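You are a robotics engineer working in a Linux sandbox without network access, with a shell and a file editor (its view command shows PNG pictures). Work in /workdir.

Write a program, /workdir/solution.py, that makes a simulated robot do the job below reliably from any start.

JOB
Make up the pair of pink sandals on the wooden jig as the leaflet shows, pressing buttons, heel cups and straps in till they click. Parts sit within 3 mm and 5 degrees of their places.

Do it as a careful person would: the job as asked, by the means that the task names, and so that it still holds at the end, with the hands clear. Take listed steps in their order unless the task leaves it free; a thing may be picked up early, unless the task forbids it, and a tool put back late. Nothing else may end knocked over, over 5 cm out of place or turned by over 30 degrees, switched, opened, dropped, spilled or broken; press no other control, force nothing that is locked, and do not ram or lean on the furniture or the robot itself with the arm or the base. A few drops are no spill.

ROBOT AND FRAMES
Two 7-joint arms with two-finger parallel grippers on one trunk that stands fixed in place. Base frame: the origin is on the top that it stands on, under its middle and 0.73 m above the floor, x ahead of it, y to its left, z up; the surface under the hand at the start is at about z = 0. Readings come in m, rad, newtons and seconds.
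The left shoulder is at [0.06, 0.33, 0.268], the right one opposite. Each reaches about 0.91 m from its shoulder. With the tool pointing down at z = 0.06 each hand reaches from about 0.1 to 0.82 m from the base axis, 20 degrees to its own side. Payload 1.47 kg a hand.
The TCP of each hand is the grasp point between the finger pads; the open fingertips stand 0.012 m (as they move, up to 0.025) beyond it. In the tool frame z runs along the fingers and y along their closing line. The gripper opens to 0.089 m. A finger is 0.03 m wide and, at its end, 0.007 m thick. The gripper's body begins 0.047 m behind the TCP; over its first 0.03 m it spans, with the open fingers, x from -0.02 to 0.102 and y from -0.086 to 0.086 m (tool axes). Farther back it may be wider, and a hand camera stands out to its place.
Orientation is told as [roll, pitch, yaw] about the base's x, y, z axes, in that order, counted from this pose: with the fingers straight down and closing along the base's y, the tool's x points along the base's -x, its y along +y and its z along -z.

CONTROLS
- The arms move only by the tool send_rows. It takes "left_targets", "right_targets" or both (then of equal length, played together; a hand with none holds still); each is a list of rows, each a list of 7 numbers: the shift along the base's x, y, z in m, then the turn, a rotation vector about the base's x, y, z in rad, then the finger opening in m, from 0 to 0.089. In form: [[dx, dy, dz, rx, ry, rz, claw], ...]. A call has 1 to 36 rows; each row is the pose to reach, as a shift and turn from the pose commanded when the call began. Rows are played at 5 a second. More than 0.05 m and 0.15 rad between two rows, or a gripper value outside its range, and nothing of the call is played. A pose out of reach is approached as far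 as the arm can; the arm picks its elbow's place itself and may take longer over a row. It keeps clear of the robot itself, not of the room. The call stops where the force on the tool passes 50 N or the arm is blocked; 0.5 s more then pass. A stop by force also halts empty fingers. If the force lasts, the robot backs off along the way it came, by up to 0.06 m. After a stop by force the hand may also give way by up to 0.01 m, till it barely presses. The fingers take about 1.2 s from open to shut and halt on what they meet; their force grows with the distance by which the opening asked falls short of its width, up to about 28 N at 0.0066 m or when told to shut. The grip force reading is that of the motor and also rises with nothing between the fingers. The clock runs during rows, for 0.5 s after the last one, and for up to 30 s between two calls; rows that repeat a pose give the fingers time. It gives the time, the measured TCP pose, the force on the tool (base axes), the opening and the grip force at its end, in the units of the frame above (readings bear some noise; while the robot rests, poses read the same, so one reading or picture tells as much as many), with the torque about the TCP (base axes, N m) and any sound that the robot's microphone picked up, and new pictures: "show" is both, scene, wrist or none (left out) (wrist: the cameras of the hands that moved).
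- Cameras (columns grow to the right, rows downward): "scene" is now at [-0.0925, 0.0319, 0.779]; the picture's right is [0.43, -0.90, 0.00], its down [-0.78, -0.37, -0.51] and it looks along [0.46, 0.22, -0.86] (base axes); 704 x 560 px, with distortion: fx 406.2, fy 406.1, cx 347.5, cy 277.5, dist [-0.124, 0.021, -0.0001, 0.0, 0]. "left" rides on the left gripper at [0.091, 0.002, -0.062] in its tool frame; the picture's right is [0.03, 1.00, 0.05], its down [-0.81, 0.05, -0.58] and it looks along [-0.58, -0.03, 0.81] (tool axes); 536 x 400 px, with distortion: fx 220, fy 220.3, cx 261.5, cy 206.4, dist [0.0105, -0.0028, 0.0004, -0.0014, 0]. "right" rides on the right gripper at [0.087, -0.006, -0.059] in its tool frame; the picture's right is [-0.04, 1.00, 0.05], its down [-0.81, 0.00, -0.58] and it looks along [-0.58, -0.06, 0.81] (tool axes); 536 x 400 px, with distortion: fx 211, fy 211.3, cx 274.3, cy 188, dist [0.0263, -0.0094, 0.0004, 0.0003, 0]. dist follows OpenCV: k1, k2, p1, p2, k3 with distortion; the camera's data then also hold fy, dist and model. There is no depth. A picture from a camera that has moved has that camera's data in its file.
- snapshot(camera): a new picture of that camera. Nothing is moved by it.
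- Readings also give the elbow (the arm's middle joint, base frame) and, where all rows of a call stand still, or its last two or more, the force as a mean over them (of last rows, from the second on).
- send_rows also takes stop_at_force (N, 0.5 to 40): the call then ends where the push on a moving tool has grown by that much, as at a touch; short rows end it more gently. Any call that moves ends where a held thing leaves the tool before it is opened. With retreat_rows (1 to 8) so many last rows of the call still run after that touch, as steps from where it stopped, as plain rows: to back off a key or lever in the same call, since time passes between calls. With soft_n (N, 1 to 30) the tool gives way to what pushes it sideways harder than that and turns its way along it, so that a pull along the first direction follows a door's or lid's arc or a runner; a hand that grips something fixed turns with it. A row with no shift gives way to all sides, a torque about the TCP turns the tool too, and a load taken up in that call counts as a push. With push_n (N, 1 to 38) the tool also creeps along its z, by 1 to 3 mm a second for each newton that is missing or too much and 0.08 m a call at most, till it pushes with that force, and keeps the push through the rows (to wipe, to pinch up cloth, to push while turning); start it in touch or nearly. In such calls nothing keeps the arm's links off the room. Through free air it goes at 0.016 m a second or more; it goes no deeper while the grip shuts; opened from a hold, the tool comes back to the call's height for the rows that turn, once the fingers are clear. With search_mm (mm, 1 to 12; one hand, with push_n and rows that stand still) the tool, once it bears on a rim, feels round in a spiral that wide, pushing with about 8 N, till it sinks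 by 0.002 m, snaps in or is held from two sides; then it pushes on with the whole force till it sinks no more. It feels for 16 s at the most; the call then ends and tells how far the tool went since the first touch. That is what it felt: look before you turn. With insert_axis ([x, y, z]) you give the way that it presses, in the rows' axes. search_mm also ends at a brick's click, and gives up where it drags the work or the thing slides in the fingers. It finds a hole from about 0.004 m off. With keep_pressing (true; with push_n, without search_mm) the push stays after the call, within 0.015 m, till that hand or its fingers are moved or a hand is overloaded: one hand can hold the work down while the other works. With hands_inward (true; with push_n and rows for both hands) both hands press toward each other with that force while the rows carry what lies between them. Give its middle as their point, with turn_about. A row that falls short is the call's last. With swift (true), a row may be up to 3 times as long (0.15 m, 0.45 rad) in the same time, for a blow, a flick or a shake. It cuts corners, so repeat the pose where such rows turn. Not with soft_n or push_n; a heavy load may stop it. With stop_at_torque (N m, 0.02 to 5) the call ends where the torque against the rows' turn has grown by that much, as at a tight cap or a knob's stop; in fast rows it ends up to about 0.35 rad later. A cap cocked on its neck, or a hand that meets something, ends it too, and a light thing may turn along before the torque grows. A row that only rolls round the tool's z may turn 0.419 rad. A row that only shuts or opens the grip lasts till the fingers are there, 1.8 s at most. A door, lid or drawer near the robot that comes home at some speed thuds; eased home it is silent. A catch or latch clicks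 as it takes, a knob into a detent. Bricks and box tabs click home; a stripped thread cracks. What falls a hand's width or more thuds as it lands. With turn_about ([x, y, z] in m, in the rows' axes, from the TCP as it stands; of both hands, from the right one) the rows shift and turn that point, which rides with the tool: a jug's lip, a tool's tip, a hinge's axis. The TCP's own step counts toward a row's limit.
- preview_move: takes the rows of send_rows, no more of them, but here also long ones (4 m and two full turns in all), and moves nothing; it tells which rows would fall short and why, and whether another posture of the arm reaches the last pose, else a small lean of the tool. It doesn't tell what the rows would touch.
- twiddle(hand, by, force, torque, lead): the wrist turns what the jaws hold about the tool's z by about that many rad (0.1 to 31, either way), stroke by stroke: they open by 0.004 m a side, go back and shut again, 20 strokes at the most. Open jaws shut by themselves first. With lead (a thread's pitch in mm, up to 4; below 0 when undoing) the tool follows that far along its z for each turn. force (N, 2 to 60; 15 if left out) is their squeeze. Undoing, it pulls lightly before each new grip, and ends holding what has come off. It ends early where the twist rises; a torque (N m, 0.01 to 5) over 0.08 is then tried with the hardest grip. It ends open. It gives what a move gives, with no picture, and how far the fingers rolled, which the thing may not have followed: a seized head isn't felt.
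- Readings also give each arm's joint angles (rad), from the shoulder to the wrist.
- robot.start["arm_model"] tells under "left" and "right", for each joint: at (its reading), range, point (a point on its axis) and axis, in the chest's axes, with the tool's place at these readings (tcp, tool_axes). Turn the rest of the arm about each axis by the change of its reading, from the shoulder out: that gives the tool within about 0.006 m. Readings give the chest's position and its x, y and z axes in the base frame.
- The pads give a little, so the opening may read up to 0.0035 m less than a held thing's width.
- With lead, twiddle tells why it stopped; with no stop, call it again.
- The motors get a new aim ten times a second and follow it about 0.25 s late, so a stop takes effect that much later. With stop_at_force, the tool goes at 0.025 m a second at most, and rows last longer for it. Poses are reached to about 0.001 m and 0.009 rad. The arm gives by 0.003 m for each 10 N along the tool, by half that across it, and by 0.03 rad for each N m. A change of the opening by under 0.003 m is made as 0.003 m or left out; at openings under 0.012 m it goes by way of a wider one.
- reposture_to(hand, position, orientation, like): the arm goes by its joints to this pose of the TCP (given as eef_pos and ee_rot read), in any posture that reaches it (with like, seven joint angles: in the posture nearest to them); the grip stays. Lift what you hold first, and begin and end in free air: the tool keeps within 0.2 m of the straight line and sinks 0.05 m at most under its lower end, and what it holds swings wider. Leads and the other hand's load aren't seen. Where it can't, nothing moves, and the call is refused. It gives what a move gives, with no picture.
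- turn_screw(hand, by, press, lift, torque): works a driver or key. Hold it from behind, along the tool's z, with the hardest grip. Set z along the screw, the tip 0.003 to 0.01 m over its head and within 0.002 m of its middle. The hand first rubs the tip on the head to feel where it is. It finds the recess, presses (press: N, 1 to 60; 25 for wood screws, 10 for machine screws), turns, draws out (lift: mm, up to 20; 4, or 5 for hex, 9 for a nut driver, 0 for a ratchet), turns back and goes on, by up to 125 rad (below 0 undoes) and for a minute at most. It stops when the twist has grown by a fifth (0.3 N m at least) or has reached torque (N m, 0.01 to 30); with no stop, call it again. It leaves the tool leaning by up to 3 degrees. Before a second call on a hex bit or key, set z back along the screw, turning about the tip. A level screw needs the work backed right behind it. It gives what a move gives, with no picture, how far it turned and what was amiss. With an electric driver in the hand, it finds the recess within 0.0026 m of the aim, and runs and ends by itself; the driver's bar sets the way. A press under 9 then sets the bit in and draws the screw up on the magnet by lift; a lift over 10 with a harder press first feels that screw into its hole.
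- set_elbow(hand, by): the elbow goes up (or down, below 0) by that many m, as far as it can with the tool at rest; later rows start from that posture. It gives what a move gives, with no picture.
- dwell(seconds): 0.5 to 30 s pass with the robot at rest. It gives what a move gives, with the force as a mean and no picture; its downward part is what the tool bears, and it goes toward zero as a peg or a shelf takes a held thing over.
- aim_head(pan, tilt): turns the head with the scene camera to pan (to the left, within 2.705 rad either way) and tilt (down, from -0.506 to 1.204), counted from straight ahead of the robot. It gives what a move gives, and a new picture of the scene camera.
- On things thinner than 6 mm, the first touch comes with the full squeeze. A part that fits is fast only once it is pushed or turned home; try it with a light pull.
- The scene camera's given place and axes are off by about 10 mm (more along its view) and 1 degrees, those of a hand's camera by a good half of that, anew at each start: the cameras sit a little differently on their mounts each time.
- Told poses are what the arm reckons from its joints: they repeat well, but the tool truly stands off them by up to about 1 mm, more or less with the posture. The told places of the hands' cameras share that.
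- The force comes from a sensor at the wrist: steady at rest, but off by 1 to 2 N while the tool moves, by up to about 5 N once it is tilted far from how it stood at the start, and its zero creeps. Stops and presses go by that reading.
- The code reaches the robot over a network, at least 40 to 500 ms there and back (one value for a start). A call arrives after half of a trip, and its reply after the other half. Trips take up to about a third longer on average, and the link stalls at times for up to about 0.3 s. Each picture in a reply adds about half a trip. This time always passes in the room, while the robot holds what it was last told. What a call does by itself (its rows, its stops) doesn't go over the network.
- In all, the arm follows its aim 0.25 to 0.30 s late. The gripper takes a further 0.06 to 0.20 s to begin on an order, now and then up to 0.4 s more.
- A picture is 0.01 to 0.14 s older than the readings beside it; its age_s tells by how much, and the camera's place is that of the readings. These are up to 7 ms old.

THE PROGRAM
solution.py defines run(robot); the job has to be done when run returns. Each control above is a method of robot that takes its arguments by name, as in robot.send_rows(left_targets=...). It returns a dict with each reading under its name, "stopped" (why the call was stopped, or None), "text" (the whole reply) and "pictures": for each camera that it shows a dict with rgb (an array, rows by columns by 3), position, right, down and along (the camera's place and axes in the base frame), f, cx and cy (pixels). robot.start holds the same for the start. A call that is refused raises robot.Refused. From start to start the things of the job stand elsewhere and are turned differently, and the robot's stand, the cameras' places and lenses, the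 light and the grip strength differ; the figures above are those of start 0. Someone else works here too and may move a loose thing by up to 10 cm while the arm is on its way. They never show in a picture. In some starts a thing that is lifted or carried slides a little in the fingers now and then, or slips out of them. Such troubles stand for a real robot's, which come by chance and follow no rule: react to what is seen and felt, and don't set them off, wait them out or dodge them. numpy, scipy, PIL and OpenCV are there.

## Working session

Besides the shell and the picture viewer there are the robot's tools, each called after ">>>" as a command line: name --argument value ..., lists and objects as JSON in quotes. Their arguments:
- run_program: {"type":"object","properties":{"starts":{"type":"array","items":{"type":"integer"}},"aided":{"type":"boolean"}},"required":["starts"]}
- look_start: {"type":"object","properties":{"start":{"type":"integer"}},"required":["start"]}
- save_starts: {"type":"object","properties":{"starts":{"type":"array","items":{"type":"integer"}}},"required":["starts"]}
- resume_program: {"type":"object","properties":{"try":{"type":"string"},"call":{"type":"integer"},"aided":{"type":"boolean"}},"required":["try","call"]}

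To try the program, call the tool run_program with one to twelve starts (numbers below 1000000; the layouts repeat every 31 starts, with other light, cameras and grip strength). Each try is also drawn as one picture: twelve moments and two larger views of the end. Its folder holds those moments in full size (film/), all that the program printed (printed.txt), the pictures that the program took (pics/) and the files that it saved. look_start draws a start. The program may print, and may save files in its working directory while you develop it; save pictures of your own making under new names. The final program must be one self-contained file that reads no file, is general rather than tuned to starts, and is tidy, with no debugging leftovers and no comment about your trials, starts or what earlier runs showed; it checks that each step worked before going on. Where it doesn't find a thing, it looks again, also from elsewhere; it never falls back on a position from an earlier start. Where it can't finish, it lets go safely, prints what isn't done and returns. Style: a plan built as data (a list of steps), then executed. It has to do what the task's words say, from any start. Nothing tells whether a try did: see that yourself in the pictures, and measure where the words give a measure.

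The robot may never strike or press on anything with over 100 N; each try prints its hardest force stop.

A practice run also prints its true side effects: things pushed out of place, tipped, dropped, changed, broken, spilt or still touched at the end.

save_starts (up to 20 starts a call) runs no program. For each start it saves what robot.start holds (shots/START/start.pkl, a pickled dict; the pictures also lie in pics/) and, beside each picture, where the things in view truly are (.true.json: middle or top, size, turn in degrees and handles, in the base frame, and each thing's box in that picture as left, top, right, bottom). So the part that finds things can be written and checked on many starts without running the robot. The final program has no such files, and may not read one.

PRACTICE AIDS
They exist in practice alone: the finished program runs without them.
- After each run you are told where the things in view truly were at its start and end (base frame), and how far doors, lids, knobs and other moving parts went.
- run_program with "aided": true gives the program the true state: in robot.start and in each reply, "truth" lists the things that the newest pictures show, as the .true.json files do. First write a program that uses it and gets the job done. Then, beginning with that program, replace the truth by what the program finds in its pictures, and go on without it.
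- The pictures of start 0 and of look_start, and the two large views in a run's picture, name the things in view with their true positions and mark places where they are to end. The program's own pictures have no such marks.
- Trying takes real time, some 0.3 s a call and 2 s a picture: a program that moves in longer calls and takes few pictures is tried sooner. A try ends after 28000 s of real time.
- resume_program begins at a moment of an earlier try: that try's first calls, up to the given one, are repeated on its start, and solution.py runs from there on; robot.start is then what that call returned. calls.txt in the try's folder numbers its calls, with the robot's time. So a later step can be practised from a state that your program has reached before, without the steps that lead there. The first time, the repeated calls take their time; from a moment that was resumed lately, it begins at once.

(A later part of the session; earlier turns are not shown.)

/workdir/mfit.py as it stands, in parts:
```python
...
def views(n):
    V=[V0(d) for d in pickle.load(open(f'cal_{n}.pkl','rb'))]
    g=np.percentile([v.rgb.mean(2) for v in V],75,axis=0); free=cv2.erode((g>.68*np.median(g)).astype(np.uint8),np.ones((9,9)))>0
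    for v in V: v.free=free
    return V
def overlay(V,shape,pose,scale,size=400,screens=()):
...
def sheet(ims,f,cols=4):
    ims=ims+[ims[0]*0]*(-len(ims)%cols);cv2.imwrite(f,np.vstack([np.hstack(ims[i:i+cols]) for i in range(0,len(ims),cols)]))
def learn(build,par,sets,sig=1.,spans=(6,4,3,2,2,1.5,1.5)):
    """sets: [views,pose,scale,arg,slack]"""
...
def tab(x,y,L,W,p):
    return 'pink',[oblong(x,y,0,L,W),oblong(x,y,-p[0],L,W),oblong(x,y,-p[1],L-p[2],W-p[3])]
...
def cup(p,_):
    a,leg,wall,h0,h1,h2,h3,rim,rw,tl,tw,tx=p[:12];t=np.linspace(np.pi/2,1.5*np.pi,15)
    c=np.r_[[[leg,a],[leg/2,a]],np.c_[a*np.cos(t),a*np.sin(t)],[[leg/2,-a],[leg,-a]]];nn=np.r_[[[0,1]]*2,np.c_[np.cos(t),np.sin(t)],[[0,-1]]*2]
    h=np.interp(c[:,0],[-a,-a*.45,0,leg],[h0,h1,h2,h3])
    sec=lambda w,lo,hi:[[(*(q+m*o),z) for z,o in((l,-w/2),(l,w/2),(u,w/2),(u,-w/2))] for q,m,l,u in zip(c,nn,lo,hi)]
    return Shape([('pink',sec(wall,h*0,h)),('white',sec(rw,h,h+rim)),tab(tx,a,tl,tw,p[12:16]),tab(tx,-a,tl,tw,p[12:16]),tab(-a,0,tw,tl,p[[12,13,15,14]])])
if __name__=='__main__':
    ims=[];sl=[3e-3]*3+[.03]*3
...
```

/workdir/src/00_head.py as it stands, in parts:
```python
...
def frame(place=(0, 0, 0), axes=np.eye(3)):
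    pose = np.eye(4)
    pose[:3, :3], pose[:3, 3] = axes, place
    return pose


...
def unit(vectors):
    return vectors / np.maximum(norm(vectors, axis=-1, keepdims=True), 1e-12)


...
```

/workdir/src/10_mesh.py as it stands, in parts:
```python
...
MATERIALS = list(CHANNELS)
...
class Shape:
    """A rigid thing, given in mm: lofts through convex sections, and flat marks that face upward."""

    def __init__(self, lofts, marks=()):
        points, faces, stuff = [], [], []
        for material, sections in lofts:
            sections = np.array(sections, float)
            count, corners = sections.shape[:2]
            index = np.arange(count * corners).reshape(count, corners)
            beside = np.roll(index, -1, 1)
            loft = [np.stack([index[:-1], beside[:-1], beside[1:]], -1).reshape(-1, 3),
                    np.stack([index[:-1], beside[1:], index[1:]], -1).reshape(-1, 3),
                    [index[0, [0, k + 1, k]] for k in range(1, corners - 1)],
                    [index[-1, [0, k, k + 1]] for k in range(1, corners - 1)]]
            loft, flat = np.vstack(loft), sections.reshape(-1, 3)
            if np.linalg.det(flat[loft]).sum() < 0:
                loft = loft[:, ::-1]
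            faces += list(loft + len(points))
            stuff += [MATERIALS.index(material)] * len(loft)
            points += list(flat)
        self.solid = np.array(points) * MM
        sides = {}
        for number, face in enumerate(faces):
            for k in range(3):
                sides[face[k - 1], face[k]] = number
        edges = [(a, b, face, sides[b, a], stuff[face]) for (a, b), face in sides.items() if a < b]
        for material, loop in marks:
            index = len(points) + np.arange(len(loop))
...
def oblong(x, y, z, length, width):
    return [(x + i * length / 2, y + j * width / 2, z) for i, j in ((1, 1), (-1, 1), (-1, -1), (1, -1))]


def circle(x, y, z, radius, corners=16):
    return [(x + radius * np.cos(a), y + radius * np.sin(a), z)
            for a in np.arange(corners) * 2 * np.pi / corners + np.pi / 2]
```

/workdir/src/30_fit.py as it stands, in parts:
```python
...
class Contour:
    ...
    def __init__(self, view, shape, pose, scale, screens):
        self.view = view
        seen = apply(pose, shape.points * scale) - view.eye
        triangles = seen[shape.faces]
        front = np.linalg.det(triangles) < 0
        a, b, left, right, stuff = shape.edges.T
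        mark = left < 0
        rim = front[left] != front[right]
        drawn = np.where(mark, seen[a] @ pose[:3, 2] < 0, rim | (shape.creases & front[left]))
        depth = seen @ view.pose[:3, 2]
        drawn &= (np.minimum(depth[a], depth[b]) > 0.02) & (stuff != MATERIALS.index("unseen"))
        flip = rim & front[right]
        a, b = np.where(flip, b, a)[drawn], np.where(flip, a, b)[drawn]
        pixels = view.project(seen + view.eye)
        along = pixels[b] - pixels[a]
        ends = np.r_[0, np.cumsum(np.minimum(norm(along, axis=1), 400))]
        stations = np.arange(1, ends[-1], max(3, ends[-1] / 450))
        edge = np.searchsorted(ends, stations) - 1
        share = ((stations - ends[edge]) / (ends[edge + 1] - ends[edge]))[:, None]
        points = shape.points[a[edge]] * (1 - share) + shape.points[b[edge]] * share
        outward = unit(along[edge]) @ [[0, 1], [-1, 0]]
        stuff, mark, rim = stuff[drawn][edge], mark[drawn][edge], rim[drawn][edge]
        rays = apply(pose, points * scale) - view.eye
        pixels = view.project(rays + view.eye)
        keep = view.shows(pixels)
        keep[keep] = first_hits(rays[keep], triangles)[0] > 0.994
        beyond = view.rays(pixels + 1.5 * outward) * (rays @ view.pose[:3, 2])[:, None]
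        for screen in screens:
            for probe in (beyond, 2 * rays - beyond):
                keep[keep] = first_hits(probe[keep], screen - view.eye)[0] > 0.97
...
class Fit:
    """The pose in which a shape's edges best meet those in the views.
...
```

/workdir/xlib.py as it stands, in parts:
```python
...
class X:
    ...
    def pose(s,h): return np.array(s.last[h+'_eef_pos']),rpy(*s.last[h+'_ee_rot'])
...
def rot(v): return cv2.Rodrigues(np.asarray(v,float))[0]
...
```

View /workdir/v/a.jpg

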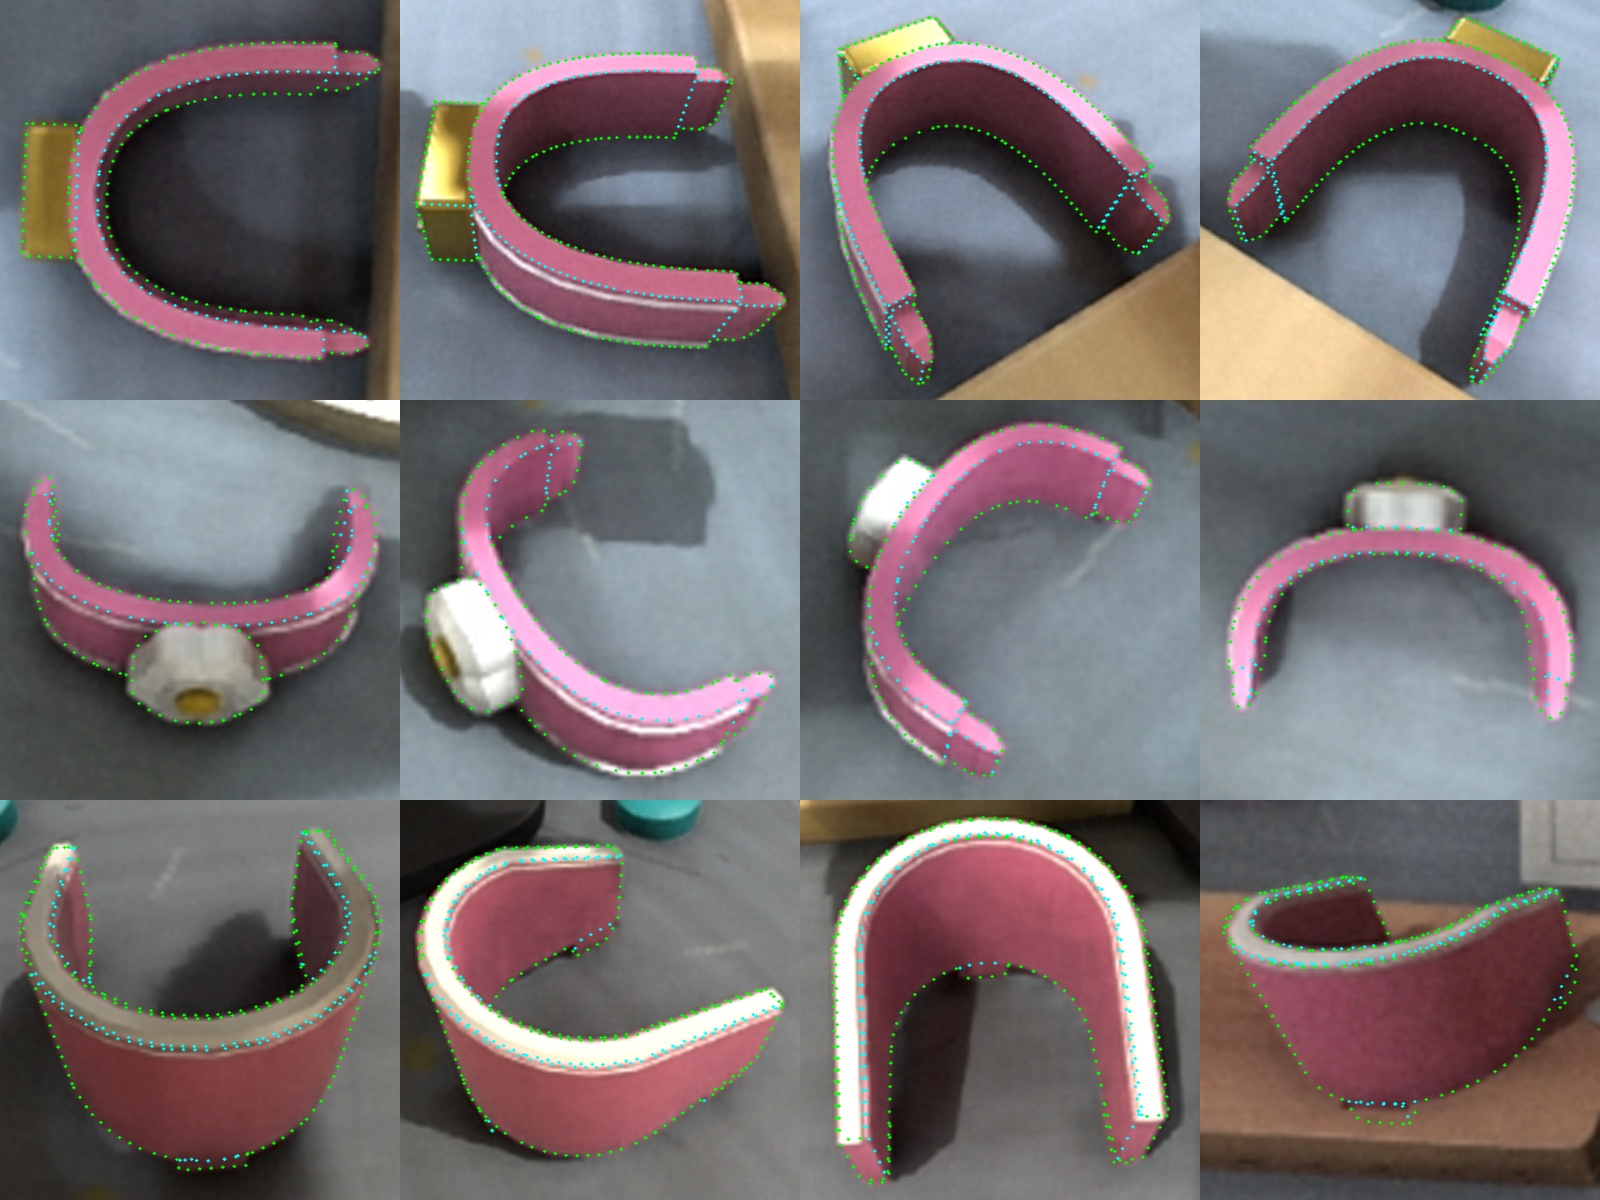

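```bash
cd /workdir; cat > ed.py <<'E'
def sub(f,*pairs):
    s=open(f).read()
    for a,b in zip(pairs[::2],pairs[1::2]):
        assert s.count(a)==1,(f,s.count(a),a[:70])
        s=s.replace(a,b)
    open(f,'w').write(s)
E
python3 - <<'E'
from ed import sub
sub('src/10_mesh.py','''and flat marks that face upward."""''','''and flat marks that face upward.

    A loft is of one material, or has one for each side of its sections.
    """''','''            stuff += [MATERIALS.index(material)] * len(loft)
''','''            coat = np.resize([MATERIALS.index(name) for name in material.split()], corners)
            stuff += list(coat) * (2 * count - 2) + [coat[0]] * (2 * corners - 4)
''')
sub('src/30_fit.py','''        drawn = np.where(mark, seen[a] @ pose[:3, 2] < 0, rim | (shape.creases & front[left]))
''','''        seam = (shape.stuff[left] != shape.stuff[right]) & ~rim
        flip = np.where(rim, front[right], shape.stuff[right] > shape.stuff[left])
        stuff = np.where(flip, shape.stuff[right], stuff)
        drawn = np.where(mark, seen[a] @ pose[:3, 2] < 0, rim | ((shape.creases | seam) & front[left]))
''','''        flip = rim & front[right]
''','','mark[drawn][edge], rim','(mark | seam)[drawn][edge], rim')
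s=open('mfit.py').read()
s=s[:s.index("if __name__")]
a=s.index("    sec=lambda w,lo,hi"); b=s.index(",tab(tx,a,")
s=s[:a]+"""    sec=[[(*(q+m*o),z) for z,o in((0,-wall/2),(0,wall/2),(u,wall/2),(u+rim,rw/2),(u+rim,-rw/2),(u,-wall/2))] for q,m,u in zip(c,nn,h)]
    return Shape([('pink pink white white white pink',sec)"""+s[b:]
s=s.replace("h=np.interp(c[:,0],[-a,-a*.45,0,leg],[h0,h1,h2,h3])","h=np.interp(c[:,0],[-a,-a*.45,0,leg/2,leg],[h0,h1,h2,p[16],h3])")
open('mfit.py','w').write(s)
E
cat > t1.py <<'E'
from mfit import *
ims=[];sl=[3e-3]*3+[.03]*3;flat=[3e-3,3e-3,5e-4,.002,.002,.03]
A1,A28,A0,A14=views(1),views(28),views(0),views(14)
V=A1[17:];s=184/175;R=rot(Z*168*DEG)
V2=[A0[i] for i in(1,3,5,11)];R2=rot(Z*-10*DEG)
p,ps=learn(cup,[20.85,23.7,4.1,33,31,29.5,18,1.1,2.6,10,3.2,17.8,4.6,7.5,2.6,1.9,23.7],[[V,frame([.262,.287,-.004+.0081],R),s,0,flat],[V2,frame([.5635,.5395,.0123],R2),178/175,0,flat]],sig=np.r_[[1]*7,.05,.1,[.3]*7,1])
ims+=overlay([V[1],V[4]],cup(p,0),ps[0],s);print(Fit(V,cup(p,0),ps[0],s,sl+[0]).score)
O=np.array([(-87.3,1),(-85.2,11.5),(-79.3,20.3),(-70.5,26.5),(-60,28.2),(-45,28.8),(-30,29.6),(-15,30.1),(-2,31.3),(12,33.8),(28,35.5),(43,34.7),(57,30.6),(70,22.8),(80,13.2),(85.7,4.5),(87.5,-4),(85.5,-12.8),(79,-21),(68,-28.5),(55,-33.2),(41,-35.2),(27,-33.8),(12,-30),(0,-26.2),(-9,-23.7),(-17,-23),(-30,-24.2),(-45,-25.7),(-60,-26.3),(-70.5,-24.8),(-79.3,-18.4),(-85.2,-9.6)])
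Nn=unit(np.roll(O,-1,0)-np.roll(O,1,0))@[[0,1],[-1,0]];n=len(O)
def sole(p,arg):
    kind,side=arg;o=O+Nn*p[:n,None];q=p[n:]
    if kind=='j': o=o+Nn*q[20]
    o=CubicSpline(np.arange(n+1),np.r_[o,o[:1]],bc_type='periodic')((np.arange(2*n)+.5)/2)*[1,side]
    if kind=='j':
        return Shape([('wood',[oblong(q[22],0,z,q[23],q[24]) for z in(0,q[25])])],[('line',[(x,(y+q[21])*sd,q[25]) for x,y in o]) for sd in(1,-1)])
    h=q['omf'.index(kind)];L=[({'o':'black','m':'cork','f':'cream'}[kind],[[(*a,0),(*a,h),(*b,h),(*b,0)] for a,b in zip(o[:n],o[::-1])])];M=[]
    for x in q[3:5]:
        if kind=='o': L.append(('white',[circle(x,q[5]*side,z,r,10) for z,r in((h,q[7]),(q[8]-2.5,q[7]),(q[8],q[7]-1))]))
        else: M.append(('hole',circle(x,q[5]*side,h,q[6])))
    if kind=='f':
        M+=[('hole',oblong(x,y*side,h,l,w)) for x,y,l,w in[(q[3]-q[9],q[5],q[10],q[11])]+[(x,y+sg*a,l,q[10]) for sg in(1,-1) for x,y,a,l in((q[12],q[5],q[9],q[11]),(q[13],q[14],q[15],q[16]),(q[17],q[18],q[19],q[16]))]]
    return Shape(L,M)
P=lambda x,y,z,a:frame([x,y,z],rot(Z*a*DEG))
pk=lambda A,*i:[A[k] for k in i]
tight=[4e-4,4e-4,3e-4,.002,.002,.006]
sets=[[pk(A1,11,12,13,14,16),P(.459,.723,-.0037,-17),184/175,('f',1),tight],[pk(A1,14,15,16,12),P(.433,.602,-.0037,141),184/175,('f',-1),tight],[pk(A14,9,10),P(.208,.464,-.0063,-83),165/175,('f',1),tight],
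[pk(A28,8,9,10,12,17),P(.389,.482,-.0042,9),182/175,('o',1),tight],[pk(A28,12,13,14),P(.413,.593,-.0042,-23),182/175,('m',1),tight],[pk(A0,8,9,10),P(.391,.685,0,-22),178/175,('m',1),tight],
[pk(A28,0,1,2,3,4,5,6,7,16,22,23),P(.4665,.3035,-.0042,-9.3),182/175,('j',1),flat]]
p,ps=learn(sole,np.r_[np.zeros(n),8,13,9,-58.3,18,1,3.4,3,36.3,20.85,3.8,10.8,-40.3,-7,3.45,20.85,14.7,41.8,0,28.6,.7,60.5,0,211,238,12.5],sets)
print((O+Nn*p[:n,None]).round(1).tolist())
for k,q in zip(sets,ps):
    f=Fit(k[0],sole(p,k[3]),q,k[2],sl+[.01]);print(k[3],f.score,f.scale*175,f.pose[:3,3]*1000)
for i,j in((0,1),(3,1),(3,3),(4,0),(6,5)): ims+=overlay([sets[i][0][j]],sole(p,sets[i][3]),ps[i],sets[i][2])
def button(p,_): return Shape([('teal',[circle(0,0,z,r,20) for z,r in((0,p[0]),(p[1],p[0]),(p[2],p[3]),(p[4],3))])])
p,ps=learn(button,[11.5,7,9,8,9.7],[[A28[16:],P(.266,.314,-.0042,0),182/175,0,tight]]);ims+=overlay([A28[22]],button(p,0),ps[0],182/175)
sheet(ims,'v/a.jpg')
E
time OMP_NUM_THREADS=1 python3 t1.py
```

```text
med 0.32578680648416714 par [20.85, 23.91, 3.57, 34.44, 32.34, 30.55, 18.69, 1.04, 2.46, 10.05, 3.05, 17.77, 4.56, 7.28, 2.61, 2.06, 24.61]
   [262.17 287.28   3.65] [167.93  -0.05   0.12]
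   [563.32 539.66  11.55] [-10.5    0.05  -0.03]
0.6676639201195379
med 0.14583303465303876 par [0.02, -0.04, 0.19, -0.07, -0.29, -0.38, -0.17, -0.29, -0.18, -0.28, -0.3, 0.05, 0.18, 0.55, 0.57, 0.14, 0.22, 0.22, 0.48, 0.53, 0.44, 0.07, 0.06, 0.14, -0.19, -0.17, 0.04, 0.07, 0.11, 0.03, 0.31, 0.56, 0.14, 8.26, 12.6, 8.66, -58.07, 18.31, 0.67, 3.36, 3.09, 36.46, 20.84, 3.76, 10.81, -40.17, -6.79, 3.24, 20.86, 14.79, 42.16, -0.19, 28.68, 0.15, 59.94, -0.32, 210.3, 236.17, 13.16]
   [458.7  723.12  -3.57] [-17.05  -0.02   0.06]
   [433.1  602.02  -3.58] [141.46   0.09  -0.02]
   [208.11 463.84  -6.46] [-82.73   0.01  -0.  ]
   [389.56 482.05  -4.01] [ 9.49  0.03 -0.1 ]
   [414.   592.63  -4.22] [-22.74  -0.     0.07]
   [389.78 684.78  -0.19] [-22.23  -0.02   0.12]
   [467.56 303.53  -3.24] [-9.24  0.06 -0.08]
[[-87.3, 1.0], [-85.2, 11.5], [-79.4, 20.4], [-70.5, 26.4], [-60.0, 27.9], [-45.0, 28.4], [-30.0, 29.4], [-15.0, 29.8], [-2.0, 31.1], [12.0, 33.5], [28.0, 35.2], [43.0, 34.8], [57.1, 30.8], [70.3, 23.2], [80.4, 13.6], [85.8, 4.6], [87.7, -4.0], [85.7, -12.9], [79.3, -21.4], [68.2, -29.0], [55.1, -33.6], [41.0, -35.3], [27.0, -33.9], [12.0, -30.1], [0.1, -26.0], [-9.0, -23.5], [-17.0, -23.0], [-30.0, -24.3], [-45.0, -25.8], [-60.0, -26.3], [-70.6, -25.1], [-79.7, -18.8], [-85.3, -9.7]]
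('f', 1) 0.8774414448637641 183.92004959998894 [458.7  723.11  -3.54]
('f', -1) 0.8571533494390313 184.0053233472122 [433.1  602.01  -3.58]
('f', 1) 0.9586132632875457 165.51339925526187 [208.13 463.83  -6.9 ]
('o', 1) 0.690854576957788 181.77872045848346 [389.51 482.07  -3.91]
('m', 1) 0.894119150778711 182.4918813525175 [413.99 592.57  -4.41]
('m', 1) 0.935815224638549 177.79510222436758 [389.74 684.79  -0.14]
('j', 1) 0.8755808930940748 181.99067080054792 [467.56 303.53  -3.21]
med 0.18892371946559658 par [11.62, 6.93, 9.0, 8.0, 9.7]
   [266.08 313.9   -4.13] [-0.01 -0.01  0.  ]
real	0m7.212s
user	0m6.994s
sys	0m0.201s
```

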